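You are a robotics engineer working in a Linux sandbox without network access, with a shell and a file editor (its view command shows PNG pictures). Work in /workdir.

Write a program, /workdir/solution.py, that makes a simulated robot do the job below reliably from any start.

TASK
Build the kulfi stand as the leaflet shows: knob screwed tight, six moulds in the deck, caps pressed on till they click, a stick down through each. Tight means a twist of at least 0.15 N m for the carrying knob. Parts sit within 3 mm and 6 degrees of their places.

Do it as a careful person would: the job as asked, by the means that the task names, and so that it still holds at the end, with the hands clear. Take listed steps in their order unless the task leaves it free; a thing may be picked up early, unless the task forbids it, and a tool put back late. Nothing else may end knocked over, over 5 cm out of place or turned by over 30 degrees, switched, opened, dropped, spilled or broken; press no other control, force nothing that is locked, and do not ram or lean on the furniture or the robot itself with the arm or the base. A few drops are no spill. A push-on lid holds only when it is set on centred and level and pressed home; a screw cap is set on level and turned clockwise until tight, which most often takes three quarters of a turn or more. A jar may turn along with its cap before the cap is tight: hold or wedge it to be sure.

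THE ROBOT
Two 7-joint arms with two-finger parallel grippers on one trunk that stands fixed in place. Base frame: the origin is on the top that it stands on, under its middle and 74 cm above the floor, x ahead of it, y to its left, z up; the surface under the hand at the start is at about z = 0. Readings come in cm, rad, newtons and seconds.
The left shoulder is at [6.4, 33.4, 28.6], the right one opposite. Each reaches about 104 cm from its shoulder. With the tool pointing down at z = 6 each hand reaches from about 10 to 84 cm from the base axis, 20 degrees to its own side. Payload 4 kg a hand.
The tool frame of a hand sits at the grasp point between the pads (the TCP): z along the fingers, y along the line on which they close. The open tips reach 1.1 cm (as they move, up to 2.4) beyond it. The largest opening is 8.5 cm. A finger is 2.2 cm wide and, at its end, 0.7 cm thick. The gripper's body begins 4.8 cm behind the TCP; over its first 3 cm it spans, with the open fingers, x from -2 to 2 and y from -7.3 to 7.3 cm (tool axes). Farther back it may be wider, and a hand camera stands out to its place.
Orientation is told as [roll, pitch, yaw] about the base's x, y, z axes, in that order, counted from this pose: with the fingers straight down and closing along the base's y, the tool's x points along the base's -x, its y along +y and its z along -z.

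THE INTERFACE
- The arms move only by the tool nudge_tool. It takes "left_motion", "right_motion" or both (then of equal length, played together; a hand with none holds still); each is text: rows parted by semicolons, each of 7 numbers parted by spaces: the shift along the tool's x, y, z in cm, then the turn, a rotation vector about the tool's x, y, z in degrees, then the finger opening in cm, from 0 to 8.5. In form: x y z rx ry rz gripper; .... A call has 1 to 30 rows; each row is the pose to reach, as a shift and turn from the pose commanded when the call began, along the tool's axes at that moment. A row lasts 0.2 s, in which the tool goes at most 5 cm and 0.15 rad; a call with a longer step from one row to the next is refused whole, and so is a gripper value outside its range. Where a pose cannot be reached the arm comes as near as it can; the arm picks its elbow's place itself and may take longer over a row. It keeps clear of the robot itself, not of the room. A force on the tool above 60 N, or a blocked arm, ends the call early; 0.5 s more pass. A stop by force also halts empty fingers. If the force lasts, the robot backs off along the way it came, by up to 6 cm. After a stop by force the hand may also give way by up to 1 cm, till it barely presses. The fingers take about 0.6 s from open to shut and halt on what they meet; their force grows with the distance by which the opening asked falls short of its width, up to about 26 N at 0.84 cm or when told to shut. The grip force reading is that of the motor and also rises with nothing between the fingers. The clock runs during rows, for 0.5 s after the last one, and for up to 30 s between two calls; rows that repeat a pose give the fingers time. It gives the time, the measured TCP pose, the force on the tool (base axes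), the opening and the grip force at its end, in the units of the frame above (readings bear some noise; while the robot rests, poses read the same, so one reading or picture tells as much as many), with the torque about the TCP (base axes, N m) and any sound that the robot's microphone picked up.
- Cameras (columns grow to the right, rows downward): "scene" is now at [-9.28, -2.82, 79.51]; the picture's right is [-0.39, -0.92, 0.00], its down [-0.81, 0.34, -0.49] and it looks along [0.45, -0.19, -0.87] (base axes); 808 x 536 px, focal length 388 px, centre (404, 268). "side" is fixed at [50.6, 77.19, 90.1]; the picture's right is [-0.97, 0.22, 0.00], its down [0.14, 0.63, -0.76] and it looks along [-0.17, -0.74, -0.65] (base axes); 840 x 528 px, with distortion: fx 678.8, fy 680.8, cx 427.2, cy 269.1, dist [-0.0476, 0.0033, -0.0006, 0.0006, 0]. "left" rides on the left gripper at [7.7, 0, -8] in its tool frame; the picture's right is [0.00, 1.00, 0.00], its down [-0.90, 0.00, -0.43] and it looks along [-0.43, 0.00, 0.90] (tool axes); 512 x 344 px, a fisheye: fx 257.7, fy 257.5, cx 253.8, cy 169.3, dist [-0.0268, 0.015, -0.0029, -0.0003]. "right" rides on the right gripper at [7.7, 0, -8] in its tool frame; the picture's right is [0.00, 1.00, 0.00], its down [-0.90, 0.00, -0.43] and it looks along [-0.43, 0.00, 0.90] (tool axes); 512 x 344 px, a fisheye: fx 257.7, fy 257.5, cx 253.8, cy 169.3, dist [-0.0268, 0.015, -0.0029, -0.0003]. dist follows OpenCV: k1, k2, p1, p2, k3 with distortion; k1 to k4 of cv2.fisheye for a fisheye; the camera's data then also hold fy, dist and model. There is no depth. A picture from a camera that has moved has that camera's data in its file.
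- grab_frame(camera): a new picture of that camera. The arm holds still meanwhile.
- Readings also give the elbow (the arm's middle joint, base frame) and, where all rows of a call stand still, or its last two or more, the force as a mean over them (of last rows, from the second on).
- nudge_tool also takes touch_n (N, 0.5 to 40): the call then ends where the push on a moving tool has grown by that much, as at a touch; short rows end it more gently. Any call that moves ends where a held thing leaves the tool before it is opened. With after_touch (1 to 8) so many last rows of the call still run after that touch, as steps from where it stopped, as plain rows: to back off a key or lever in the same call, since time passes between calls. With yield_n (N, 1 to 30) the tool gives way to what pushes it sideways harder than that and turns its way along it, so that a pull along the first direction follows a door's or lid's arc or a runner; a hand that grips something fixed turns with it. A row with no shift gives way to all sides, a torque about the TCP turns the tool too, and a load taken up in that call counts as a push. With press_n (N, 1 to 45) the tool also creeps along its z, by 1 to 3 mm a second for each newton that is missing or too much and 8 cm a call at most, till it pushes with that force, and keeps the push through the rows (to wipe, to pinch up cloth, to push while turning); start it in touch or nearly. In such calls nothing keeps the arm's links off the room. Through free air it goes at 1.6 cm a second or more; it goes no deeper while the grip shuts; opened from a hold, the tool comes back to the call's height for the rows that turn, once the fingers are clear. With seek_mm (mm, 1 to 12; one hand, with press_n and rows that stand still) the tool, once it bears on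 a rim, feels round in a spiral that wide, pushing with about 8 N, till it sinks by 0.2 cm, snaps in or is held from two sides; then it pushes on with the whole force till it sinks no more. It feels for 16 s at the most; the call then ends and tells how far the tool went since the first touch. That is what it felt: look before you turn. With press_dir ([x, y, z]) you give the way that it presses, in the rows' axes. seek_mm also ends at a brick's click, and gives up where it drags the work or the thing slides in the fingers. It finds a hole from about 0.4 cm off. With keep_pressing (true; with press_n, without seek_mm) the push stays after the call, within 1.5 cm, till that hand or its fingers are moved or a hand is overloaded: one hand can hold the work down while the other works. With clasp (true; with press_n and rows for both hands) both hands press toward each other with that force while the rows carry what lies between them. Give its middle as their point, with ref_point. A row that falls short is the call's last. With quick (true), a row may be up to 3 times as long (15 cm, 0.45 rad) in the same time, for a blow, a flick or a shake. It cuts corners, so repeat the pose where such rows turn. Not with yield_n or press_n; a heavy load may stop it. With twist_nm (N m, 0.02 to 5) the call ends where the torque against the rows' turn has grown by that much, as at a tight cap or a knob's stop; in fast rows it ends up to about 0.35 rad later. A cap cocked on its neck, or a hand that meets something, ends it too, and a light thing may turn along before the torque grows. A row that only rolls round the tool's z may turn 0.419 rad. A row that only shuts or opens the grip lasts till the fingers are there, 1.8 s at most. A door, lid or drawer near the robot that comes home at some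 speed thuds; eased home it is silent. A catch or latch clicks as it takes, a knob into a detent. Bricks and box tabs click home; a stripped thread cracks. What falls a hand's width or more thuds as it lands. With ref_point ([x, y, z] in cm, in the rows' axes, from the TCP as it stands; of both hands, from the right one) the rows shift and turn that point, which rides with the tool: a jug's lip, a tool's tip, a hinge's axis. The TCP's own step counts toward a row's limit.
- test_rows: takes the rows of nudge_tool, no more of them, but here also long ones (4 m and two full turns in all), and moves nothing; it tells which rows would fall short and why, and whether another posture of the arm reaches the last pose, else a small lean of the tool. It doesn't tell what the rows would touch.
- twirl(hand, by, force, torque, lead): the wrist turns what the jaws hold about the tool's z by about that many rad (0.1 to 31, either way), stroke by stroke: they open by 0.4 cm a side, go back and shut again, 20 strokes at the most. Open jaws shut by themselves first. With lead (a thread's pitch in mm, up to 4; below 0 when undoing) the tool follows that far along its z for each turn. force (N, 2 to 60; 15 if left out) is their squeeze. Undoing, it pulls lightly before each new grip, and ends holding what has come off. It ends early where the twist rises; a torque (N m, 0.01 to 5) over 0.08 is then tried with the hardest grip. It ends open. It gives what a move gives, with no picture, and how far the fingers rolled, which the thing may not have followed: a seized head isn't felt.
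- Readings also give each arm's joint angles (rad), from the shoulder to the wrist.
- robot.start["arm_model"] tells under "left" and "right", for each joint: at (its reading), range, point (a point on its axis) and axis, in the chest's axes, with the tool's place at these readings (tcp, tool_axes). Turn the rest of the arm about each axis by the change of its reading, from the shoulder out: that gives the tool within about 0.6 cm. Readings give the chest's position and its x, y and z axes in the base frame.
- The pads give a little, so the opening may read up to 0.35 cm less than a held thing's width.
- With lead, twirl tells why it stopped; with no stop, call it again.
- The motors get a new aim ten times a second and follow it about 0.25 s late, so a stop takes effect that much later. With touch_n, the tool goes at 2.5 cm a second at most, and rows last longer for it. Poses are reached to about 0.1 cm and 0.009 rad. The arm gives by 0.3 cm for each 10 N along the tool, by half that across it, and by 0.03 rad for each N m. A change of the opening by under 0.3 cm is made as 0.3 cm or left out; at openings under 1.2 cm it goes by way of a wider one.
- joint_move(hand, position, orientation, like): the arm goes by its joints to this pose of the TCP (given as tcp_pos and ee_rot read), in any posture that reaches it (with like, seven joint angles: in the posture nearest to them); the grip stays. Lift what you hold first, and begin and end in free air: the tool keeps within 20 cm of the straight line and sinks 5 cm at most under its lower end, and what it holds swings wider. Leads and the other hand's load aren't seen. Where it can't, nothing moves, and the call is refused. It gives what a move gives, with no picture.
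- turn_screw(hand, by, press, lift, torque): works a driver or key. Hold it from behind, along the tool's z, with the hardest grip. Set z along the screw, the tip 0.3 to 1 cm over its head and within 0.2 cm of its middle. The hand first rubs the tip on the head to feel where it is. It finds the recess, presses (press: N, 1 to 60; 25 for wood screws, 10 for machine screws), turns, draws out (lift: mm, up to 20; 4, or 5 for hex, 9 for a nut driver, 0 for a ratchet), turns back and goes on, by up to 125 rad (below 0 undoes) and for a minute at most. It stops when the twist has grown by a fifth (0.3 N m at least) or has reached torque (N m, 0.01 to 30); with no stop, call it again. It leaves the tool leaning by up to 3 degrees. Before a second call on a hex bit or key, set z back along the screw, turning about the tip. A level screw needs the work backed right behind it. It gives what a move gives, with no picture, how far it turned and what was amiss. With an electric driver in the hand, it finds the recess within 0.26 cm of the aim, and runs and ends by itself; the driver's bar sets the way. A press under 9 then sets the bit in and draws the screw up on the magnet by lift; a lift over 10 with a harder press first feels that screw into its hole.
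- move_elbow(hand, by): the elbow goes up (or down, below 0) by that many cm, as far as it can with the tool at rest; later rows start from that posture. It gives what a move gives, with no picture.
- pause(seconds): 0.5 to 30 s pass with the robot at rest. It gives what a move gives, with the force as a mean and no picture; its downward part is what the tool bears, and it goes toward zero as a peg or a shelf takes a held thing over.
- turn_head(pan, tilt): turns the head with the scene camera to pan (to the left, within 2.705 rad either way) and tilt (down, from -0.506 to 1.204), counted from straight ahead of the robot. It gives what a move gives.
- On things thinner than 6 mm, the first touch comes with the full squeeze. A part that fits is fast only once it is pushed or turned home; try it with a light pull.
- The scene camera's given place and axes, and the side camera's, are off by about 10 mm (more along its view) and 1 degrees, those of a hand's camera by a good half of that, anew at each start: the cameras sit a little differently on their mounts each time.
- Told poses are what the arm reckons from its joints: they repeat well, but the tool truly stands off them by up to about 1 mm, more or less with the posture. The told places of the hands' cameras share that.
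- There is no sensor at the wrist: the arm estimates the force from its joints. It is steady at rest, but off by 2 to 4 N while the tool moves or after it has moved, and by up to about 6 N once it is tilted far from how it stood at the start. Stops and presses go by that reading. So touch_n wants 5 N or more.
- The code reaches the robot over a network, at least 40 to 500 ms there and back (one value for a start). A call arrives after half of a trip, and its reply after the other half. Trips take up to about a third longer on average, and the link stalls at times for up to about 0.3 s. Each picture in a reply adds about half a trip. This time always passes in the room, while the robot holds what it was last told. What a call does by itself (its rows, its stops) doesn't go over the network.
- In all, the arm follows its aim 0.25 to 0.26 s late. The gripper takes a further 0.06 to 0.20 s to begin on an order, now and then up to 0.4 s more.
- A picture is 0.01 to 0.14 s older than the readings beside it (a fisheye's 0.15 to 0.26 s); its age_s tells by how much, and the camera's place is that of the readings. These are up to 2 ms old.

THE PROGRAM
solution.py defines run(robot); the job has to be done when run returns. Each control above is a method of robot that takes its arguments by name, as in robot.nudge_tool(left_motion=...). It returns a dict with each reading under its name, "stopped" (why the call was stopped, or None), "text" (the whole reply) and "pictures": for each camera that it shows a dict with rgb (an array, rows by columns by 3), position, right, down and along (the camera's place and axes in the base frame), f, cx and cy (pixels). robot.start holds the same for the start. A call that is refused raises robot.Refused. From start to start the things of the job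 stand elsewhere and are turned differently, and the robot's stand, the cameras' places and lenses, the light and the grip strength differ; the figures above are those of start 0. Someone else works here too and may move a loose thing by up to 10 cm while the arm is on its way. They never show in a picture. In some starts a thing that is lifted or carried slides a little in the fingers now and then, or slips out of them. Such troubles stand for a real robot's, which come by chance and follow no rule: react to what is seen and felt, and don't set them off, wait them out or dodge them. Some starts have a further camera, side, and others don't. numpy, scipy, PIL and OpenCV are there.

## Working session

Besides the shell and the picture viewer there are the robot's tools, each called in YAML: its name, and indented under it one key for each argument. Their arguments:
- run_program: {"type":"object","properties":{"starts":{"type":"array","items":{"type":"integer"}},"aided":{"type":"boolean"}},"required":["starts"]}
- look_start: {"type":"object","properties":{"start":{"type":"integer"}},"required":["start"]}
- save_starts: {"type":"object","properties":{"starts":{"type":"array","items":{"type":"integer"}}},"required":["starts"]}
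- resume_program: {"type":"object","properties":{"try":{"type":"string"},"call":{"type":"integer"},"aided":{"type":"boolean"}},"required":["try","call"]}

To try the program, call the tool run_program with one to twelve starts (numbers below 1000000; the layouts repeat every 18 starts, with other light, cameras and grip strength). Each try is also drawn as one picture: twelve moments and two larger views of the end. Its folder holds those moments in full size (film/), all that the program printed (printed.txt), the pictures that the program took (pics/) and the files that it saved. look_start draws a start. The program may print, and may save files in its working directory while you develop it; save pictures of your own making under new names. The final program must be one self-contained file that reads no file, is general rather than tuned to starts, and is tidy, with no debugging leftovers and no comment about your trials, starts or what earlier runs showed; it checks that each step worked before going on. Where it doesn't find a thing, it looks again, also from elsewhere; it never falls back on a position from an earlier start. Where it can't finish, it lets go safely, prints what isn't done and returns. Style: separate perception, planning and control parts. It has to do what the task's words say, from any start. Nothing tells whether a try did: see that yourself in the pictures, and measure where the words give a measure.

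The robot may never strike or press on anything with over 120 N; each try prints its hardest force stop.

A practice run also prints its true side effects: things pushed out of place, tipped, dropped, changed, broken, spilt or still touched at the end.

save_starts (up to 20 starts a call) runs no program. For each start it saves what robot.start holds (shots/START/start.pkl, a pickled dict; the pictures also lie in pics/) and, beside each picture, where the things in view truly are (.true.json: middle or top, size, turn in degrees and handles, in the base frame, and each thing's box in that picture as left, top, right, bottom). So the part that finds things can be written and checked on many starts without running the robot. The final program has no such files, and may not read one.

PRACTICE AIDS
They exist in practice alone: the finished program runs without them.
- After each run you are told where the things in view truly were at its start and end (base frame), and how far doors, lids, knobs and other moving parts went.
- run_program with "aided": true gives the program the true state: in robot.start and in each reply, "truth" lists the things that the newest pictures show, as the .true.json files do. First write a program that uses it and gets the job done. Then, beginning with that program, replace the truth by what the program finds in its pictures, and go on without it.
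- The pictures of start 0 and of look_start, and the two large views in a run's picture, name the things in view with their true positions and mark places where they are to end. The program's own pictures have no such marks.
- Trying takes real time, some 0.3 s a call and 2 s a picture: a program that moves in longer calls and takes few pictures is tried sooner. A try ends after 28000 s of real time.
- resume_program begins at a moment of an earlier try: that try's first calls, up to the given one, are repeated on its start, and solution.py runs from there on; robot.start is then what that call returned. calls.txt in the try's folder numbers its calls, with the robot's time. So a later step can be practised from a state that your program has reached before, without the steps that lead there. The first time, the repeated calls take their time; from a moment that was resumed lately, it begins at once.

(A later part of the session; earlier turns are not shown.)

```bash
cd /workdir; cat t_mock.py mock.sh src/z_dev.py src/z_force.txt; tail -n 75 solution.py | head -n 5
```

```text
"""Offline kinematic mock with stubbed perception: exercises the job / control / planning paths."""
import lib
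from t_plan import *
import traceback, copy
G=vars(lib)
class Refused(Exception): pass
class World:
    Refused=Refused
    def __init__(s,layout,seed,slip,move):
        s.sc=scene(layout);s.rng=np.random.default_rng(seed);s.slip,s.move=slip,move
        s.T=s.sc.things;s.n=0;s.warn=[];s.log=[]
        s.pose={'right':Pose.pointing([39,-48,31],np.pi),'left':Pose.pointing([45,-7,37],np.pi)}
        s.w={h:8.5 for h in HANDS};s.held={h:None for h in HANDS};s.turns=0;s.doom=None
        s.start=s.reply()
    def reply(s,stopped=None,text=''):
        o=dict(stopped=stopped,text=text,time=s.n)
        for h in HANDS:
            p=s.pose[h];q=joint_angles(h,p)
            o.update({h+'_tcp_pos':p.pos.tolist(),h+'_ee_rot':Rotation.from_matrix(p.axes@POINTING_DOWN).as_euler('xyz'),h+'_width':s.w[h],h+'_force':[0,0,0],
                      h+'_joint angles':q,h+'_elbow':[0,0,SHOULDERS[h][2]+UPPER_ARM*np.cos(q[1])]})
        return o
    def test_rows(s,**k): return s.reply(text='ok')
    def move_elbow(s,**k): return s.reply()
    def joint_move(s,hand,position,orientation,like):
        s.pose[hand]=Pose(np.array(position),Rotation.from_euler('xyz',orientation).as_matrix()@POINTING_DOWN);return s.reply()
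    def grab_frame(s,camera): return dict(pictures={camera:dict(hand=camera)})
    def floor(s,t):
        """lowest foot height for an upright part"""
        base=[u for u in s.T if u.kind is BASE][0];k=t.kind
        if t.tilt>0.15 or distance(t.xy,base.xy)>9.2: return None
        if k in(DECK,KNOB): return (HOME[DECK] if k is DECK else 8.4-0.8*min(s.turns,39)/39) if distance(t.xy,base.xy)<0.2 else 8.8
        deck=[u for u in s.T if u.kind is DECK][0];d=np.linalg.norm(deck.holes()-t.xy,axis=1).min()
        return (HOME[k]+0.25*(k is CAP) if d<{MOULD:.6,CAP:.2,STICK:.35}[k] else ENTRY[k])
    def drop(s,h,t,g):
        s.held[h]=None;k=t.kind;r=s.rng
        for i in range(999):
            xy=t.xy+r.normal(size=2)*(1+i*.05)*(1 if k in(DECK,KNOB) else 3);d=unit(r.uniform(0,6.28))
            if k in (DECK,KNOB) or r.random()<{MOULD:.2,CAP:.7,STICK:0}[k]: th=Thing(k,xy,t.yaw)
            else: th=stray(k,at_height(xy,1.5 if k is CAP else .3),normed(at_height(d*1e-3,-1) if k is CAP else at_height(d,0)))
            hl=th.hull()[:,:2]
            if s.sc.ground.room_at(hl).min()>0.5 and min(o.gap_to(hl).min() for o in s.T)>0 and np.linalg.norm(hl[:,None]-TRUNK[:,:2],axis=2).min()>5: break
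        if k is STICK and r.random()<.3:
            b=[u for u in s.T if u.kind is BLOCK][0];xy=min(b.holes(),key=lambda x:distance(x,t.xy))
            if distance(xy,t.xy)<.5: th=Thing(k,xy,foot=STICK_FOOT)
        s.T.append(th);s.log.append('drop %s %s tilt %.1f'%(k.name,th.middle.round(1),th.tilt))
    def nudge_tool(s,touch_n=None,press_n=None,twist_nm=None,**k):
        s.n+=1;(name,text),=k.items();h=name.split('_')[0];rows=np.array([r.split() for r in text.split(';')],float);p0=s.pose[h]
        assert 1<=len(rows)<=30 and np.isfinite(rows).all()
        for i,r in enumerate(rows):
            p=Pose(p0.place(r[:3]),p0.axes@Rotation.from_rotvec(np.radians(r[3:6])).as_matrix());q=s.pose[h];turn=q.turn_to(p)
            if np.linalg.norm(p.pos-q.pos)>5 or np.linalg.norm(turn)>(.419 if np.linalg.norm(turn[:2])<1e-3 else .15) or not 0<=r[6]<=8.5: raise AssertionError(('step',i,p.pos-q.pos,turn))
            if s.held[h]:
                g=s.held[h];t=g.part(p)
                if t.kind is STICK and t.axis[2]<-.5: g=s.held[h]=replace(g,foot=g.foot+13.5*g.axis,axis=-g.axis);t=g.part(p)
                if r[6]>g.width:
                    s.held[h]=None;t=g.part(q);f=s.floor(t)
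                    if f is not None and t.foot<f+.4: t.foot=min(f,t.foot);t.built=True
                    elif t.tilt<(1.1 if t.kind is CAP else .15): t=Thing(t.kind,t.middle[:2],t.yaw)
                    else: t=stray(t.kind,at_height(t.middle[:2],1.5 if t.kind is CAP else .3),normed(at_height(t.axis[:2]*1e-3,-1) if t.kind is CAP else at_height(t.axis[:2],0)));s.log.append('laid %s'%t.kind.name)
                    s.T.append(t)
                else:
                    if twist_nm:
                        s.turns+=turn[2]
                        if s.turns>39: s.turns=39;return s.reply('twist')
                    f=s.floor(t);under=(f-t.foot) if f is not None else -t.hull()[:,2].min()
                    if press_n:
                        s.pose[h]=p.raised(HOME[CAP]-t.foot);return s.reply(text='heard a snap')
                    if under>0 and touch_n: s.pose[h]=p.raised(under);return s.reply('touch')
                    if s.doom is not None and p.pos[2]>q.pos[2]-.01 and not twist_nm:
                        s.doom-=1
                        if s.doom<0: s.doom=None;s.drop(h,t,g);s.w[h]=0;s.pose[h]=p;return s.reply('left the tool')
            if not s.held[h]:
                if r[6]==0 and s.w[h]>0:
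                    s.w[h]=0
                    for t in s.T:
                        hs=np.linspace(0,t.kind.height,60);L=p.local(t.point(hs));tip=tip_reach(t.kind.width)
                        R=np.array([t.kind.radius_at(z) if z<=t.kind.length else t.kind.tiers[-1][0] for z in hs])
                        ok=(abs(L[:,0])<1.1)&(abs(L[:,1])<1.0)&(L[:,2]<tip+(R*abs(t.axis[2]-1)>.1)*R*.5)&(L[:,2]>tip-2.2)
                        if t.kind.grip and ok.any() and not(t.built and t.kind not in(KNOB,)):
                            w=2*R[ok].max() if t.astray else t.kind.width
                            s.held[h]=Grip.on(t,p,w).shut();s.w[h]=w;s.T.remove(t)
                            for u in s.T:
                                if t in u.riders:u.riders.remove(t)
                            if not t.built and s.rng.random()<s.slip: s.doom=int(s.rng.integers(12))
                            else: s.doom=None
                            break
                elif r[6]>0: s.w[h]=r[6]
                if touch_n:
                    under=-(p.place(hand_balls(round(s.w[h],1))[:,:3])[:,2]).min()
                    if under>0: s.pose[h]=p.raised(under);return s.reply('touch')
            s.pose[h]=p
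            if not touch_n and not twist_nm and i%2==0:
                ob=Obstacles(s.sc,[u for u in s.T if distance(u.xy,p.pos)<4 or distance(u.middle,p.pos)<4 or u.kind is BLOCK and u.gap_to(p.pos[:2])<0 or u.kind in(BASE,DECK) and distance(u.xy,p.pos)<9])
                gp=ob.gaps(p,s.held[h].balls() if s.held[h] else hand_balls(round(s.w[h],1)))
                if min(gp[0]+.1,gp[1]+(9 if p.pos[2]>25 else 1.5),*gp[2:])<-.1 and len(s.warn)<4: s.warn.append('HIT%d %s %.1f %s %s'%(gp.argmin(),p.pos.round(),gp.min(),s.held[h] and s.held[h].kind.name,'>'.join(f.name for f in traceback.extract_stack()[4:-3])))
        if s.rng.random()<s.move:
            t=s.rng.choice([t for t in s.T if t.kind in(MOULD,CAP,KNOB,DECK,BLOCK) and not t.built and not t.astray and (t.kind is not BLOCK or 1)])
            xy=t.xy+unit(s.rng.uniform(0,7))*s.rng.uniform(3,10);R=t.kind.radius
            if s.sc.ground.room_at(xy[None])[0]>R and all(u.gap_to(xy)>R+1 for u in s.T if u is not t and u.kind is not STICK) and distance(xy,p.pos)>20 and distance(t.xy,p.pos)>20 and np.linalg.norm(xy-TRUNK[:,:2],axis=1).min()>R+8:
                t.move(xy);s.log.append('moved '+t.kind.name)
        return s.reply()
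W=None
class FLens:
    def __init__(s,eye,tool): s.eye=eye;s.pose=s.told=Pose(tool.place(CAM.pos),tool.axes@CAM.axes)
class FView:
    def __init__(s,pic,eye,tool,opening): s.lens=FLens(eye,tool);s.tool=tool;s.T=[copy.copy(t) for t in W.T]+[g.part(W.pose[h]) for h,g in W.held.items() if g]
    def hide(s,p): pass
    def covers(s,p): e=s.lens.pose.pos;return distance(e,p)<1.3*(e[2]-p[2])
    middle=View.middle
@dataclass
class FS:
    kind:Kind;xy:np.ndarray;yaw:float;good=True;support=.9;seen=1.;error=.05;growth=0
def f_fit(view,kind,xy,foot=0.,yaw=0.,slack=.5):
    for t in view.T:
        if t.kind is kind and t.tilt<.2 and distance(t.xy,xy)<1.5*slack and abs(t.foot-foot)<1: return FS(kind,t.xy.copy(),t.yaw)
    f=FS(kind,np.array(xy),yaw);f.good=False;return f
def f_find(view,kind,centre,half,foot=0.):
    return [FS(kind,t.xy.copy(),t.yaw) for t in view.T if t.kind is kind and t.tilt<.2 and abs(t.xy-centre).max()<half and abs(t.foot-foot)<.3 and view.covers(t.top)]
class FTrail:
    LOOKALIKES=Trail.LOOKALIKES
    def __init__(s,kind,views,known,ground): s.kind,s.views,s.known=kind,views,known
    def follow(s,spots):
        for t in s.views[0].T if s.views and len(spots) else []:
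            if t.kind is s.kind and np.linalg.norm(spots-t.middle[:2],axis=1).min()<1 and sum(v.covers(t.middle) for v in s.views)>1 and not any(k.kind is t.kind and distance(k.middle,t.middle)<1 for k in s.known):
                return .9,t.middle+W.rng.normal(size=3)*.05,normed(t.axis+W.rng.normal(size=3)*.01)
    def stick_stands(s,hole): return any(t.kind is STICK and t.tilt<.1 and distance(t.xy,hole)<.6 for v in s.views for t in v.T)
G.update(View=FView,fit_outline=f_fit,find=f_find,Trail=FTrail)
Thing.gone_from=lambda s,view: not any(distance(t.xy,s.xy)<.7*s.kind.radius for t in view.T)
Ground.add=lambda s,v,t: s.__dict__.update(W.sc.ground.__dict__)
Scene.calibrate=lambda *a:None
_route=Planner.way
def route2(s,hand,a,b,balls,ig=()):
    r=_route(s,hand,a,b,balls)
    if r is None and not ig and len(W.warn)<3:
        W.warn.append('\n NOWAY %s %s %s %s q %s q %s'%('>'.join(f.name for f in traceback.extract_stack()[4:-1]),hand,to_polar(hand,a).round(2),to_polar(hand,b).round(2),joint_angles(hand,a).round(1),joint_angles(hand,b).round(1)))
    return r
Planner.way=route2
import warnings;warnings.simplefilter('ignore')
if __name__=='__main__':
    slip,move,seed=float(sys.argv[1]),float(sys.argv[2]),int(sys.argv[3])
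    for L in map(int,sys.argv[4:]):
        W=World(L,seed*100+L,slip,move);t0=time.time();G['print']=lambda *a:W.log.append(' '.join(a).replace('Setback: the ','!').replace(' has slipped out of the fingers',' slip'))
        try: Job(W).run()
        except Exception: W.log.append('CRASH '+'>'.join(f.name+':%d'%f.lineno for f in traceback.extract_tb(sys.exc_info()[2])[3:])+repr(sys.exc_info()[1]))
        print(L,'built',sum(t.built for t in W.T),'calls',W.n,'%.0fs'%(time.time()-t0),'|'.join(W.log),*W.warn,flush=True)
#!/bin/bash
(timeout 570 python t_mock.py $1 $2 $3 0 1 2 3 4 5 12 13 14 > v/o1 & timeout 570 python t_mock.py $1 $2 $3 6 7 8 9 10 11 15 16 17 > v/o2; wait)
cat v/o1 v/o2 | grep -c "built 20.*is built"
cat v/o1 v/o2 | grep -v "built 20.*is built.$" | sed 's/|![a-z]* slip\.//g; s/drop //g; s/  */ /g; s/tilt /t/g; s/|Setback: there is no free way for the [a-z]* hand./|NW/g; s/moved [a-z]*|//g' | cut -c1-${4:-400}


# ---------------- development only
import sys as _sys, traceback as _tb, pickle as _pk
_LOG = open("log.txt", "w")
_JOB = []
def log(*a):
    print(*a, file=_LOG, flush=True)
def _r(v, n=2):
    return np.round(np.asarray(v, float), n).tolist()
def _stack():
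    f, names = _sys._getframe(2), []
    while f:
        if f.f_code.co_name not in ("run", "attempt", "<module>", "play", "<listcomp>", "<genexpr>", "wrapper") and f.f_code.co_filename == _stack.__code__.co_filename:
            names.append(f.f_code.co_name)
        f = f.f_back
    return ">".join(names[::-1])
class Spy:
    def __init__(self, robot):
        self._robot, self.start, self.Refused, self.n = robot, robot.start, robot.Refused, 0
    def __getattr__(self, name):
        def wrapper(**kw):
            self.n += 1
            where = _stack()
            try:
                o = getattr(self._robot, name)(**kw)
            except self.Refused as e:
                log(self.n, where, "REFUSED", name, e); raise
            h = "left" if "left_motion" in kw or "left" in (kw.get("hand"), kw.get("camera")) else "right"
            opts = {k: v for k, v in kw.items() if not k.endswith("motion") and k not in ("camera", "hand", "like", "orientation", "position")}
            if name == "test_rows":
                log(self.n, where, "test:", o["text"][:300].replace("\n", " ")); return o
            if name == "grab_frame":
                log(self.n, where, "PIC", h); return o
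            heard = [l for l in o["text"].split("\n") if "heard" in l]
            tr = ""
            p = np.array(o[h + "_tcp_pos"])
            near = [t for t in o.get("truth", []) if np.hypot(*(p[:2] - t["centre"][:2])) < 2.5]
            if near:
                tr = " T " + "; ".join("%s %s z%s y%s t%s" % (t["name"][-5:], t["centre"][:2], t["foot_top_z"][0], t["yaw"], t["tilt"]) for t in near[-3:])
            if "search" in where or "left the tool" in str(o["stopped"]):
                tr += " ALL " + "; ".join("%s %s z%s y%s t%s" % (t["name"][-5:], t["centre"][:2], t["foot_top_z"], t["yaw"], t["tilt"]) for t in o.get("truth", []) if t["tilt"] > 4)
            q = o[h + "_joint angles"]
            log(self.n, "%.0fs" % o["time"], where, h[0], _r(p), "F", _r(o[h + "_force"], 0), "Mz %.2f" % o[h + "_moment"][2], "w", o[h + "_width"],
                "q3 %.1f q7 %.1f e%.0f" % (q[2], q[6], o[h + "_elbow"][2]), opts or "", ("STOP " + o["stopped"][:100]) if o["stopped"] else "", *heard, tr)
            return o
        return wrapper
def _trace(cls, name, say):
    f = getattr(cls, name)
    def wrapper(self, *a, **k):
        r = f(self, *a, **k)
        text = say(self, r, *a)
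        if text: log("   #", name, text)
        return r
    setattr(cls, name, wrapper)
def _fit(f):
    return "None" if not f else "%s yaw %.3f g %.2f sup %.2f seen %.2f" % (_r(f.xy), f.yaw, f.growth, f.support, f.seen)
def _seen(self, r, view, *a):
    return "%s at %s z%.2f: %s" % (self.kind.name, _r(self.xy), self.foot, _fit(r) if r else "NOT " + _fit(fit_outline(view, self.kind, self.xy, self.foot, self.yaw, .4)))
_trace(Thing, "seen_in", _seen)
_trace(Scene, "find_again", lambda s, r, t, v: "%s %s %s" % (t.kind.name, r, _r(t.xy)))
_trace(Scene, "find_stand", lambda s, r, v: "%s %s" % (r, _r(s.built(DECK)[0].xy)))
_trace(Scene, "chart", lambda s, r, v: "; ".join("%s %s %.2f" % (t.kind.name, _r(t.xy, 1), t.merit) for t in s.things if t.kind is not STICK))
_trace(Scene, "calibrate", lambda s, r, v, g: " ".join(str(_r(np.r_[e.mount[:3], np.degrees(e.mount[3:])])) for e in dict.fromkeys(x.lens.eye for x in v)))
_trace(Arm, "look", lambda s, r: s.load and "foot %s%s" % (_r(s.load.foot), " SLID" if s.slid else ""))
def _th(t):
    return t and "%s mid %s axis %s%s%s" % (t.kind.name, _r(t.middle), _r(t.axis), " astray" * t.astray, " built" * t.built)
_trace(Rescuer, "push", lambda s, r, *a: "NONE" if not r else "%s %s from %s lean %.2f by %s" % (_th(r.thing), r.start.hand, _r(r.start.pose.pos), r.start.pose.lean, _r(r.shift)) + " DRAG" * r.drag)
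def _plan(s, r, *a):
    return "NONE" if not r else "%s cost %.1f %s at %s twist %.1f lean %.2f griplean %.2f foot %s stop %s" % (_th(r.thing), r.cost, r.grasp.hand, _r(r.grasp.pose.pos), *to_polar(r.grasp.hand, r.grasp.pose)[3:], r.grasp.grip.lean, _r(r.grasp.grip.foot), r.stopover and (_r(r.stopover.pose.pos), _r(r.stopover.pose.lean))) + (" CLEAR %s" % _r(r.grasp.clear.pos) if r.grasp.clear else "")
_trace(Planner, "transfer", _plan)
_trace(Rescuer, "plan", _plan)
_trace(Scene, "recognise", lambda s, r, *a: str(_th(r)))
_trace(Scene, "track", lambda s, r, *a: str(_th(r)))
_trace(Trail, "follow", lambda s, r, *a: "None" if r is None else "score %.2f %s %s" % (r[0], _r(r[1]), _r(r[2])))
#FORCE
def run(robot):
    import builtins
    plain = builtins.print
    def both(*a, **k):
        plain(*a, **k)
        if "file" not in k: plain("!!", *a, file=_LOG, flush=True)
    globals()["print"] = both
    try:
        Job(Spy(robot)).run()
    except Exception:
        log(_tb.format_exc()); print("DEV CRASH", _tb.format_exc()[-150:])

import collections as _c
_GONE, _PICKS, _DOOM = _c.Counter(), _c.Counter(), []
_RNG = np.random.default_rng()
_play, _pick, _work = Arm.play, Job.pick, Job.work
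def _pick2(self, thing, grasp):
    ok = _pick(self, thing, grasp)
    if ok and not thing.astray:
        _PICKS[thing.kind.name] += 1
        if _PICKS[thing.kind.name] in _WHEN.get(thing.kind.name, ()):
            _DOOM.append(int(_RNG.integers(0, 8)))
    return ok
def _play2(self, poses, **o):
    if _DOOM and self.load:
        n = _DOOM.pop()
        if n:
            _play(self, poses[:n], **o)
        thing, self.opening, self.load = self.carried(), self.load.width + 0.7, None
        _play(self, poses[n:n + 3] or [self.aim] * 3)
        self.set_fingers(0.0)
        log("   # DROP", _th(thing))
        raise Lost(thing, "DROP")
    return _play(self, poses, **o)
Scene.loose = lambda s, k: [t for t in s.things if t.kind is k and not t.built and not hasattr(t, "given_up")]
Scene.missing = lambda s: [k for k in (*s.SOUGHT, STICK) if len(s.loose(k) + s.built(k)) < k.count - _GONE[k]]
def _undone2(self):
    n = lambda k: len(self.scene.built(k))
    need = {DECK: 1, KNOB: 1, MOULD: 6 - _GONE[MOULD]}
    need[CAP] = min(need[MOULD], 6 - _GONE[CAP]); need[STICK] = min(need[CAP], 6 - _GONE[STICK])
    return [k for k in need if n(k) < need[k]]
def _work2(self):
    while True:
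        try:
            return _work(self)
        except Hopeless as e:
            k = self.undone()[0]
            print("GIVE UP", k.name, e)
            if k.count == 1 or sum(_GONE.values()) > 5: raise
            if self.arm.load:
                self.withdraw()
            _GONE[k] += 1; self.lost = None
            for t in self.scene.loose(k):
                if t.astray: t.given_up = True
Job.pick, Arm.play, Job.undone, Job.work = _pick2, _play2, _undone2, _work2
    f = getattr(cls, name)
    def wrapper(self, *a, **k):
        r = f(self, *a, **k)
        text = say(self, r, *a)
        if text: log("   #", name, text)
```

```bash
cd /workdir; cat ed.py; sed -n '/^def _exp/,$p' solution.py; cp -r src src_v3
```

```text
def sub(f, a, b, n=1):
    f='/workdir/src/'+f;s=open(f).read()
    assert s.count(a)>=1, (f,a)
    open(f,'w').write(s.replace(a,b,n))
def between(f,a,b,new):
    f='/workdir/src/'+f;s=open(f).read()
    i=s.index(a);j=s.index(b,i) if b else len(s)
    open(f,'w').write(s[:i]+new+s[j:])
def _exp(self):
    self.begin()
    site = self.stand().xy
    for kind in (STICK, MOULD, KNOB):
      try:
        plan = self.planner.transfer(self.scene.loose(kind), site, self.arm.hand)
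        self.take_over(plan.grasp.hand, site)
        while not self.pick(plan.thing, plan.grasp): plan = self.planner.transfer(self.scene.loose(kind), site, self.arm.hand)
        arm = self.arm; arm.rise(4.0)
        down = next(self.planner.stopovers(arm.carried(), Choice(0, arm.hand, arm.aim, arm.load), site, 1.0))
        self.set_down(down.pose, steady=False)
        self.search()
        for want in ("drag", "side", "axial"):
            th = [t for t in self.scene.loose(kind) if t.astray][0]
            others = [t for t in self.scene.things if t is not th]
            S = [s for s in self.rescuer.strokes(th) if abs(np.linalg.norm(s[1]) - 7) < .1 and
                 ("drag" if s[2] else "axial" if s[0] in (0, kind.length) else "side") == want]
            S.sort(key=lambda s: -self.rescuer.openness(self.rescuer.pushed(th, s[0], s[1]), others))
            for s in S:
                p = self.rescuer.stroke(th, *s)
                if p:
                    print("EXP", want, _th(th), "h", s[0], "lean", _r(p.start.pose.lean), "-> predicted", _th(self.rescuer.pushed(th, s[0], s[1])))
                    self.push(p); self.search()
                    print("EXP got", _th([t for t in self.scene.loose(kind) if t.astray][0]))
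                    break
        th = [t for t in self.scene.loose(kind) if t.astray][0]
        if kind is not STICK:
            for i in range(4):
                if not any(t.astray for t in self.scene.loose(kind)): break
                self.fetch(kind, site); self.search()
            print("EXP righted", [_th(t) for t in self.scene.loose(kind) if t.astray])
      except Exception as e:
        print("EXP fail", kind.name, repr(e)); log(_tb.format_exc()); self.lost = None
        if self.arm.load: self.withdraw()
    raise Hopeless("end")
Job.work = _exp
```

```bash
cd /workdir; cat src/b_see.py src/c_find.py
```

```text
# ======================================================================================
# Perception
# ======================================================================================

class Eye:
    """What is learnt about one hand camera: how it sits on its mount and how it shows the table."""

    def __init__(self):
        self.mount = np.zeros(6)
        self.table_colours = []

    def table_colour(self, rgb):
        """The table is the bluest thing in view; its colour is the reference for all others."""
        pixels = cv2.blur(rgb, (5, 5))[::4, ::4].reshape(-1, 3)
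        pixels = pixels[pixels.mean(axis=1) > 0.6 * np.median(pixels)]
        redness = pixels[:, 0] / (pixels[:, 2] + 1)
        if len(self.table_colours) < 9:
            self.table_colours.append(np.median(pixels[redness < np.percentile(redness, 25)], axis=0))
        return np.median(self.table_colours, axis=0)

    def calibrate(self, groups):
        """Finds the mount's error that makes the rays of each group of sightings meet."""
        groups = [g for g in groups if len(g) > 1 and any(s.lens.eye is self for s in g)]
        if not groups:
            return
        used = [s for group in groups for s in group]
        index = np.repeat(np.arange(len(groups)), [len(group) for group in groups])
        own = np.array([s.lens.eye is self for s in used])
        origins = np.array([s.lens.told.pos for s in used])
        axes = np.array([s.lens.told.axes for s in used])
        rays = np.array([s.ray for s in used])
        heights = np.array([s.z for s in used])
        places = np.array([s.xy for s in used])
        weight = 1 / (np.array([s.error for s in used]) + np.where(own, 0.0, 0.4))

        def residuals(mount):
            origin = origins + axes @ mount[:3]
            ray = np.einsum("nij,nj->ni", axes, Rotation.from_rotvec(mount[3:]).apply(rays))
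            hits = origin[:, :2] + ray[:, :2] * ((heights - origin[:, 2]) / ray[:, 2])[:, None]
            hits = np.where(own[:, None], hits, places)
            mean = np.stack([np.bincount(index, weight ** 2 * h) for h in hits.T], axis=1)
            mean /= np.bincount(index, weight ** 2)[:, None]
            misses = (hits - mean[index]) * weight[:, None]
            return np.concatenate([misses.ravel(), mount[:3] / 0.8, mount[3:] / 0.015])

        for loss, scale in (("soft_l1", 2.0), ("cauchy", 1.5)):
            self.mount = least_squares(residuals, self.mount, loss=loss, f_scale=scale,
                                       x_scale=[1, 1, 1, 0.02, 0.02, 0.02]).x


class Lens:
    """The geometry of one fisheye picture."""

    def __init__(self, picture, eye):
        u, _, vt = np.linalg.svd(np.array([picture["right"], picture["down"], picture["along"]]).T)
        self.told = Pose(np.array(picture["position"], float), u @ vt)
        self.focal = np.array([picture["f"], picture["fy"]])
        self.centre = np.array([picture["cx"], picture["cy"]])
        self.bend = [*np.asarray(picture["dist"])[3::-1], 1.0]
        self.eye = eye

    @property
    def pose(self):
        turn = Rotation.from_rotvec(self.eye.mount[3:]).as_matrix()
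        return Pose(self.told.place(self.eye.mount[:3]), self.told.axes @ turn)

    def project(self, points):
        local = self.pose.local(points)
        off_axis = np.maximum(np.hypot(local[..., 0], local[..., 1]), 1e-9)
        angle = np.minimum(np.arctan2(off_axis, local[..., 2]), 1.6)
        bent = angle * np.polyval(self.bend, angle ** 2)
        return self.centre + self.focal * local[..., :2] * (bent / off_axis)[..., None]

    def paint(self, image, points, value=0, margin=6):
        """Sets the part of an image that a convex body covers to a value."""
        hull = cv2.convexHull(self.project(points).astype(np.int32))
        cv2.fillConvexPoly(image, hull, value)
        cv2.polylines(image, [hull], True, value, margin)


class View:
    """A hand camera's picture in colours relative to the table, without the fingers."""

    RIM = 1.07

    def __init__(self, picture, eye, tool, opening):
        self.lens = Lens(picture, eye)
        self.tool = tool
        rgb = np.asarray(picture["rgb"], np.float32)
        self.image = cv2.GaussianBlur(rgb / eye.table_colour(rgb).astype(np.float32), (0, 0), 0.8)
        rows, columns = np.indices(rgb.shape[:2])
        off_centre = np.linalg.norm((np.dstack([columns, rows]) - self.lens.centre) / self.lens.focal, axis=2)
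        self.valid = (off_centre < self.RIM).astype(np.uint8)
        self.valid = cv2.erode(self.valid, np.ones((7, 7), np.uint8), borderValue=0)
        for box in finger_boxes(opening):
            self.hide(tool.place(box_points(box, 2.0)))

    def hide(self, points):
        self.lens.paint(self.valid, points)

    def covers(self, point):
        """Whether a point is in the picture and is seen steeply enough."""
        eye = self.lens.pose.pos
        return distance(eye, point) < 1.3 * (eye[2] - point[2]) and self.sample(point[None, None])[1].item()

    @property
    def middle(self):
        """The middle of what the picture shows of the table."""
        eye = self.lens.pose.pos
        return eye[:2] - 0.3 * eye[2] * unit(self.tool.heading)

    def sample(self, points):
        """Colours at a two-dimensional array of points, and whether each is in view."""
        pixels = self.lens.project(points).astype(np.float32)
        colours = cv2.remap(self.image, pixels, None, cv2.INTER_CUBIC, borderMode=cv2.BORDER_REPLICATE)
        return np.maximum(colours, 0), cv2.remap(self.valid, pixels, None, cv2.INTER_NEAREST) > 0


def warmth(colours):
    """0 for the table, about 0.4 for grey and black, 1 for wood and 1.6 for the caps."""
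    return np.log((colours[..., 0] + 0.05) / (colours[..., 2] + 0.04))


def is_table(colours):
    green = np.log((colours[..., 1] + 0.05) / (colours[..., 2] + 0.05))
    return (warmth(colours) < 0.16) & (green < 0.1) & (colours.mean(axis=-1) > 0.3)


class Plan:
    """A view redrawn from straight above, true to scale at one height."""

    def __init__(self, view, z, centre, half, coarse=False):
        eye = view.lens.pose.pos
        drop = eye[2] - z
        self.step = 0.5 if coarse else float(np.clip(np.hypot(drop, distance(eye, centre)) / 200, 0.1, 0.22))
        self.ticks = np.arange(-half, half, self.step)
        self.xy = np.asarray(centre) + np.dstack(np.meshgrid(self.ticks, self.ticks, indexing="ij"))
        self.colours, self.valid = view.sample(at_height(self.xy, z))
        self.valid &= np.linalg.norm(self.xy - eye[:2], axis=2) < 1.35 * drop
        self.warmth = warmth(self.colours)
        self.light = self.colours.mean(axis=2)

    def kernel(self, radius):
        ticks = np.arange(-int(radius / self.step) - 1, int(radius / self.step) + 2) * self.step
        x, y = np.meshgrid(ticks, ticks, indexing="ij")
        return np.hypot(x, y), np.arctan2(y, x)

    @staticmethod
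    def spread(values, kernel):
        return cv2.filter2D(values.astype(np.float32), -1, kernel.astype(np.float32),
                            borderType=cv2.BORDER_CONSTANT)

    def average(self, values, kernel):
        """The mean of what is seen under a kernel; what isn't seen counts as table."""
        return self.spread(values * self.valid, kernel / kernel.sum())

    def edge_field(self):
        """Doubled direction of the edges, of length near 1 wherever there is an edge at all."""
        logs = cv2.GaussianBlur(np.log(self.colours + 0.1), (0, 0), 0.8)
        gx, gy = np.gradient(logs, axis=(0, 1))
        power = (gx ** 2 + gy ** 2).sum(axis=2)
        floor = 5 * np.median(power[self.valid]) if self.valid.any() else 1.0
        scale = self.valid / (power + floor + 1e-9)
        return (gx ** 2 - gy ** 2).sum(axis=2) * scale, 2 * (gx * gy).sum(axis=2) * scale

    def rings(self, radius):
        """For each cell, the share of a circle round it that runs along edges."""
        across, along = self.edge_field()
        span, angle = self.kernel(radius + 3 * self.step)
        ring = np.exp(-0.5 * ((span - radius) / (0.8 * self.step)) ** 2)
        ring /= ring.sum()
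        return self.spread(across, ring * np.cos(2 * angle)) + self.spread(along, ring * np.sin(2 * angle))

    def band(self, cell, inner, outer, values):
        """The values seen between two radii round a cell."""
        reach = int(outer / self.step) + 1
        near = tuple(slice(max(c - reach, 0), c + reach + 1) for c in cell)
        span = np.linalg.norm(self.xy[near] - self.xy[cell], axis=2)
        return values[near][self.valid[near] & (span >= inner) & (span <= outer)]

    def peaks(self, score, least, apart):
        top = maximum_filter(score, int(2 * apart / self.step) | 1)
        cells = [tuple(c) for c in np.argwhere((score == top) & (score > least))]
        return sorted(cells, key=lambda c: -score[c])


@dataclass
class Sighting:
    """One fit of a thing's outline. It is kept as a ray, so it profits from later calibration."""
    kind: Kind
    lens: Lens
    ray: np.ndarray
    z: float
    yaw: float
    growth: float
    support: float
    seen: float
    pixel: float

    @property
    def xy(self):
        pose = self.lens.pose
        way = pose.axes @ self.ray
        return (pose.pos + way * (self.z - pose.pos[2]) / way[2])[:2]

    @property
    def error(self):
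        stretch = self.ray @ self.ray / (self.lens.told.pos[2] - self.z)
        return (0.03 + 0.0015 * stretch) / self.seen

    @property
    def good(self):
        """The outline has the right size, give or take the blur, and lies on edges nearly all round."""
        least = {DECK: 0.45, KNOB: 0.58, BLOCK: 0.6}.get(self.kind, 0.7)
        slack = 0.08 + 0.02 * self.kind.radius
        return self.support > least and -2.2 * self.pixel - slack < self.growth < self.pixel + slack


def drum_outline(radius, count, centre=(0.0, 0.0), hollow=False):
    """Points, outward normals and the side on which the material lies."""
    normals = unit(np.arange(count) * 2 * np.pi / count)
    return centre + radius * normals, -normals if hollow else normals


def outline_of(kind):
    """Points of a kind's outline about its middle, and their normals away from the material."""
    if kind is BLOCK:
        points, normals = [], []
        for axis, side in product((0, 1), (-1, 1)):
            edge = np.zeros((int(5 * BLOCK_HALF[1 - axis]), 2))
            edge[:, 1 - axis] = np.linspace(-0.9, 0.9, len(edge)) * BLOCK_HALF[1 - axis]
            edge[:, axis] = side * BLOCK_HALF[axis]
            points.append(edge)
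            normals.append(np.tile(side * np.eye(2)[axis], (len(edge), 1)))
        return np.vstack(points), np.vstack(normals)
    drums = [drum_outline(kind.radius, 160 if kind.radius > 5 else 72)]
    if kind is DECK:
        drums += [drum_outline(HOLE_RADIUS, 40, centre, hollow=True) for centre in hole_offsets(0.0)]
    return np.vstack([d[0] for d in drums]), np.vstack([d[1] for d in drums])


def edge_strength(kind, slope):
    """How well a change of colour, going outward, suits the outline of a kind."""
    bluer, brighter = slope @ [-0.6, 0.0, 1.0], slope.mean(axis=-1)
    if kind in (CAP, BLOCK):
        return bluer
    if kind is MOULD:
        return brighter
    if kind is KNOB:
        return np.maximum(bluer, brighter)
    return np.linalg.norm(slope, axis=-1)


def fit_outline(view, kind, xy, foot=0.0, yaw=0.0, slack=0.5):
    """Lays the outline of a kind onto the edges near a guess. None if too little of it is in view."""
    points, normals = outline_of(kind)
    eye = view.lens.pose.pos
    middle = foot + (kind.low + kind.high) / 2
    pixel = np.linalg.norm(at_height(xy, middle) - eye) / view.lens.focal[0]
    state = np.array([*xy, yaw, 0.0])
    for reach in (max(slack, 3 * pixel), max(slack / 2, 2.5 * pixel), 2.2 * pixel, 2.2 * pixel):
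        arms, outward = turned(points, state[2]), turned(normals, state[2])
        rim = state[:2] + arms + state[3] * outward
        far_side = ((rim - eye[:2]) * outward).sum(axis=1) > 0
        steps = np.linspace(-reach, reach, int(6 * reach / pixel) | 1)
        probes = at_height(rim[:, None] + steps[:, None] * outward[:, None],
                           foot + np.where(far_side, kind.high, kind.low)[:, None])
        colours, valid = view.sample(probes)
        valid = valid.all(axis=1)
        if kind is CAP:
            valid &= warmth(colours[:, -1]) < 1.2
        if valid.mean() < 0.3:
            return None
        strength = edge_strength(kind, np.gradient(colours, steps, axis=1)) * pixel
        best = strength.argmax(axis=1)
        peak = strength.max(axis=1)
        ridge = np.maximum(strength - 0.7 * peak[:, None], 0) * (abs(steps - steps[best, None]) < 1.5 * pixel)
        shift = (ridge * steps).sum(axis=1) / (ridge.sum(axis=1) + 1e-9)
        usable = valid & (peak > 0.02) & (best > 0) & (best < len(steps) - 1)
        turning = arms[:, 0] * outward[:, 1] - arms[:, 1] * outward[:, 0]
        design = np.column_stack([outward, turning, np.ones(len(rim))])
        weight = usable.astype(float)
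        for scale in np.geomspace(reach, 0.4 * pixel, 6):
            change = np.linalg.solve((design.T * weight) @ design + np.diag([0.01, 0.01, 0.01, 0.3]),
                                     (design.T * weight) @ shift)
            miss = shift - design @ change
            weight = usable / (1 + (miss / scale) ** 2)
        state += change
    support = (usable & (abs(miss) < 0.8 * pixel + 0.02)).sum() / valid.sum()
    ray = view.lens.pose.local(at_height(state[:2], middle))
    return Sighting(kind, view.lens, ray, middle, state[2], state[3], support, valid.mean(), pixel)


def middle_of(values):
    return np.median(values) if len(values) else np.nan


def guess_caps(plan):
    for cell in plan.peaks(plan.rings(CAP.radius), 0.35, 2.0):
        if middle_of(plan.band(cell, 0.9, 2.1, plan.warmth)) > 1.15 and \
                middle_of(plan.band(cell, 2.9, 3.6, plan.warmth)) < 0.7:
            yield plan.xy[cell], 0.0


def guess_moulds(plan):
    for cell in plan.peaks(plan.rings(MOULD.radius), 0.35, 2.0):
        if middle_of(plan.band(cell, 0.0, 1.8, plan.light)) < 0.6 and \
                0.1 < middle_of(plan.band(cell, 0.0, 1.8, plan.warmth)) < 0.75:
            yield plan.xy[cell], 0.0


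def guess_knobs(plan):
    span, _ = plan.kernel(3.2)
    inside, outside = span < 1.4, (span > 2.2) & (span < 3.2)
    shade = np.log(plan.light + 0.1) - 1.5 * np.clip(plan.warmth, 0, 0.35)
    score = plan.average(shade, outside) - plan.average(shade, inside)
    for cell in plan.peaks(score * plan.valid, 0.45, 2.0):
        if 0.15 < middle_of(plan.band(cell, 0.0, 1.2, plan.warmth)) < 0.6:
            yield plan.xy[cell], 0.0


def guess_discs(plan, holed):
    """The base and the deck are equally large; the deck has six holes."""
    rim, holes = plan.rings(BASE.radius), plan.rings(HOLE_RADIUS)
    yaws = np.radians(np.arange(0, 60, 2))
    for cell in plan.peaks(rim, 0.25, 3.0)[:6]:
        cells = np.array(cell) + np.array([hole_offsets(yaw) for yaw in yaws]) / plan.step
        score = map_coordinates(holes, np.moveaxis(cells, -1, 0), order=1).mean(axis=1)
        if holed == (score.max() > 0.2) and 0.15 < middle_of(plan.band(cell, 2.0, 8.5, plan.warmth)) < 0.6:
            yield plan.xy[cell], yaws[score.argmax()] * holed


def guess_blocks(plan):
    wood = (plan.warmth > 0.7) & (plan.warmth < 1.35)
    span, angle = plan.kernel(11.0)
    yaws = np.radians(np.arange(-90, 90, 6))
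    scores = []
    for yaw in yaws:
        beyond = (abs(span[..., None] * unit(angle - yaw)) - BLOCK_HALF).max(axis=2)
        scores.append(plan.average(wood, beyond < 0) - plan.average(wood, (beyond > 0.5) & (beyond < 2.5)))
    scores = np.array(scores)
    for cell in plan.peaks(scores.max(axis=0) * plan.valid, 0.5, 6.0):
        yield plan.xy[cell], yaws[scores[:, cell[0], cell[1]].argmax()]


GUESSES = {CAP: guess_caps, MOULD: guess_moulds, KNOB: guess_knobs, BLOCK: guess_blocks,
           BASE: lambda plan: guess_discs(plan, False), DECK: lambda plan: guess_discs(plan, True)}


def find(view, kind, centre, half, foot=0.0):
    """All upright things of a kind whose middle lies within half of centre."""
    coarse = kind is BLOCK
    plan = Plan(view, foot + (kind.low + kind.high) / 2, centre, half + kind.radius + 1.5, coarse)
    found = []
    for xy, yaw in GUESSES[kind](plan):
        fit = fit_outline(view, kind, xy, foot, yaw, slack=1.2 if coarse else 0.5)
        if fit and fit.good and fit.seen > 0.5 and all(distance(fit.xy, other.xy) > 1.0 for other in found):
            found.append(fit)
    return found
```

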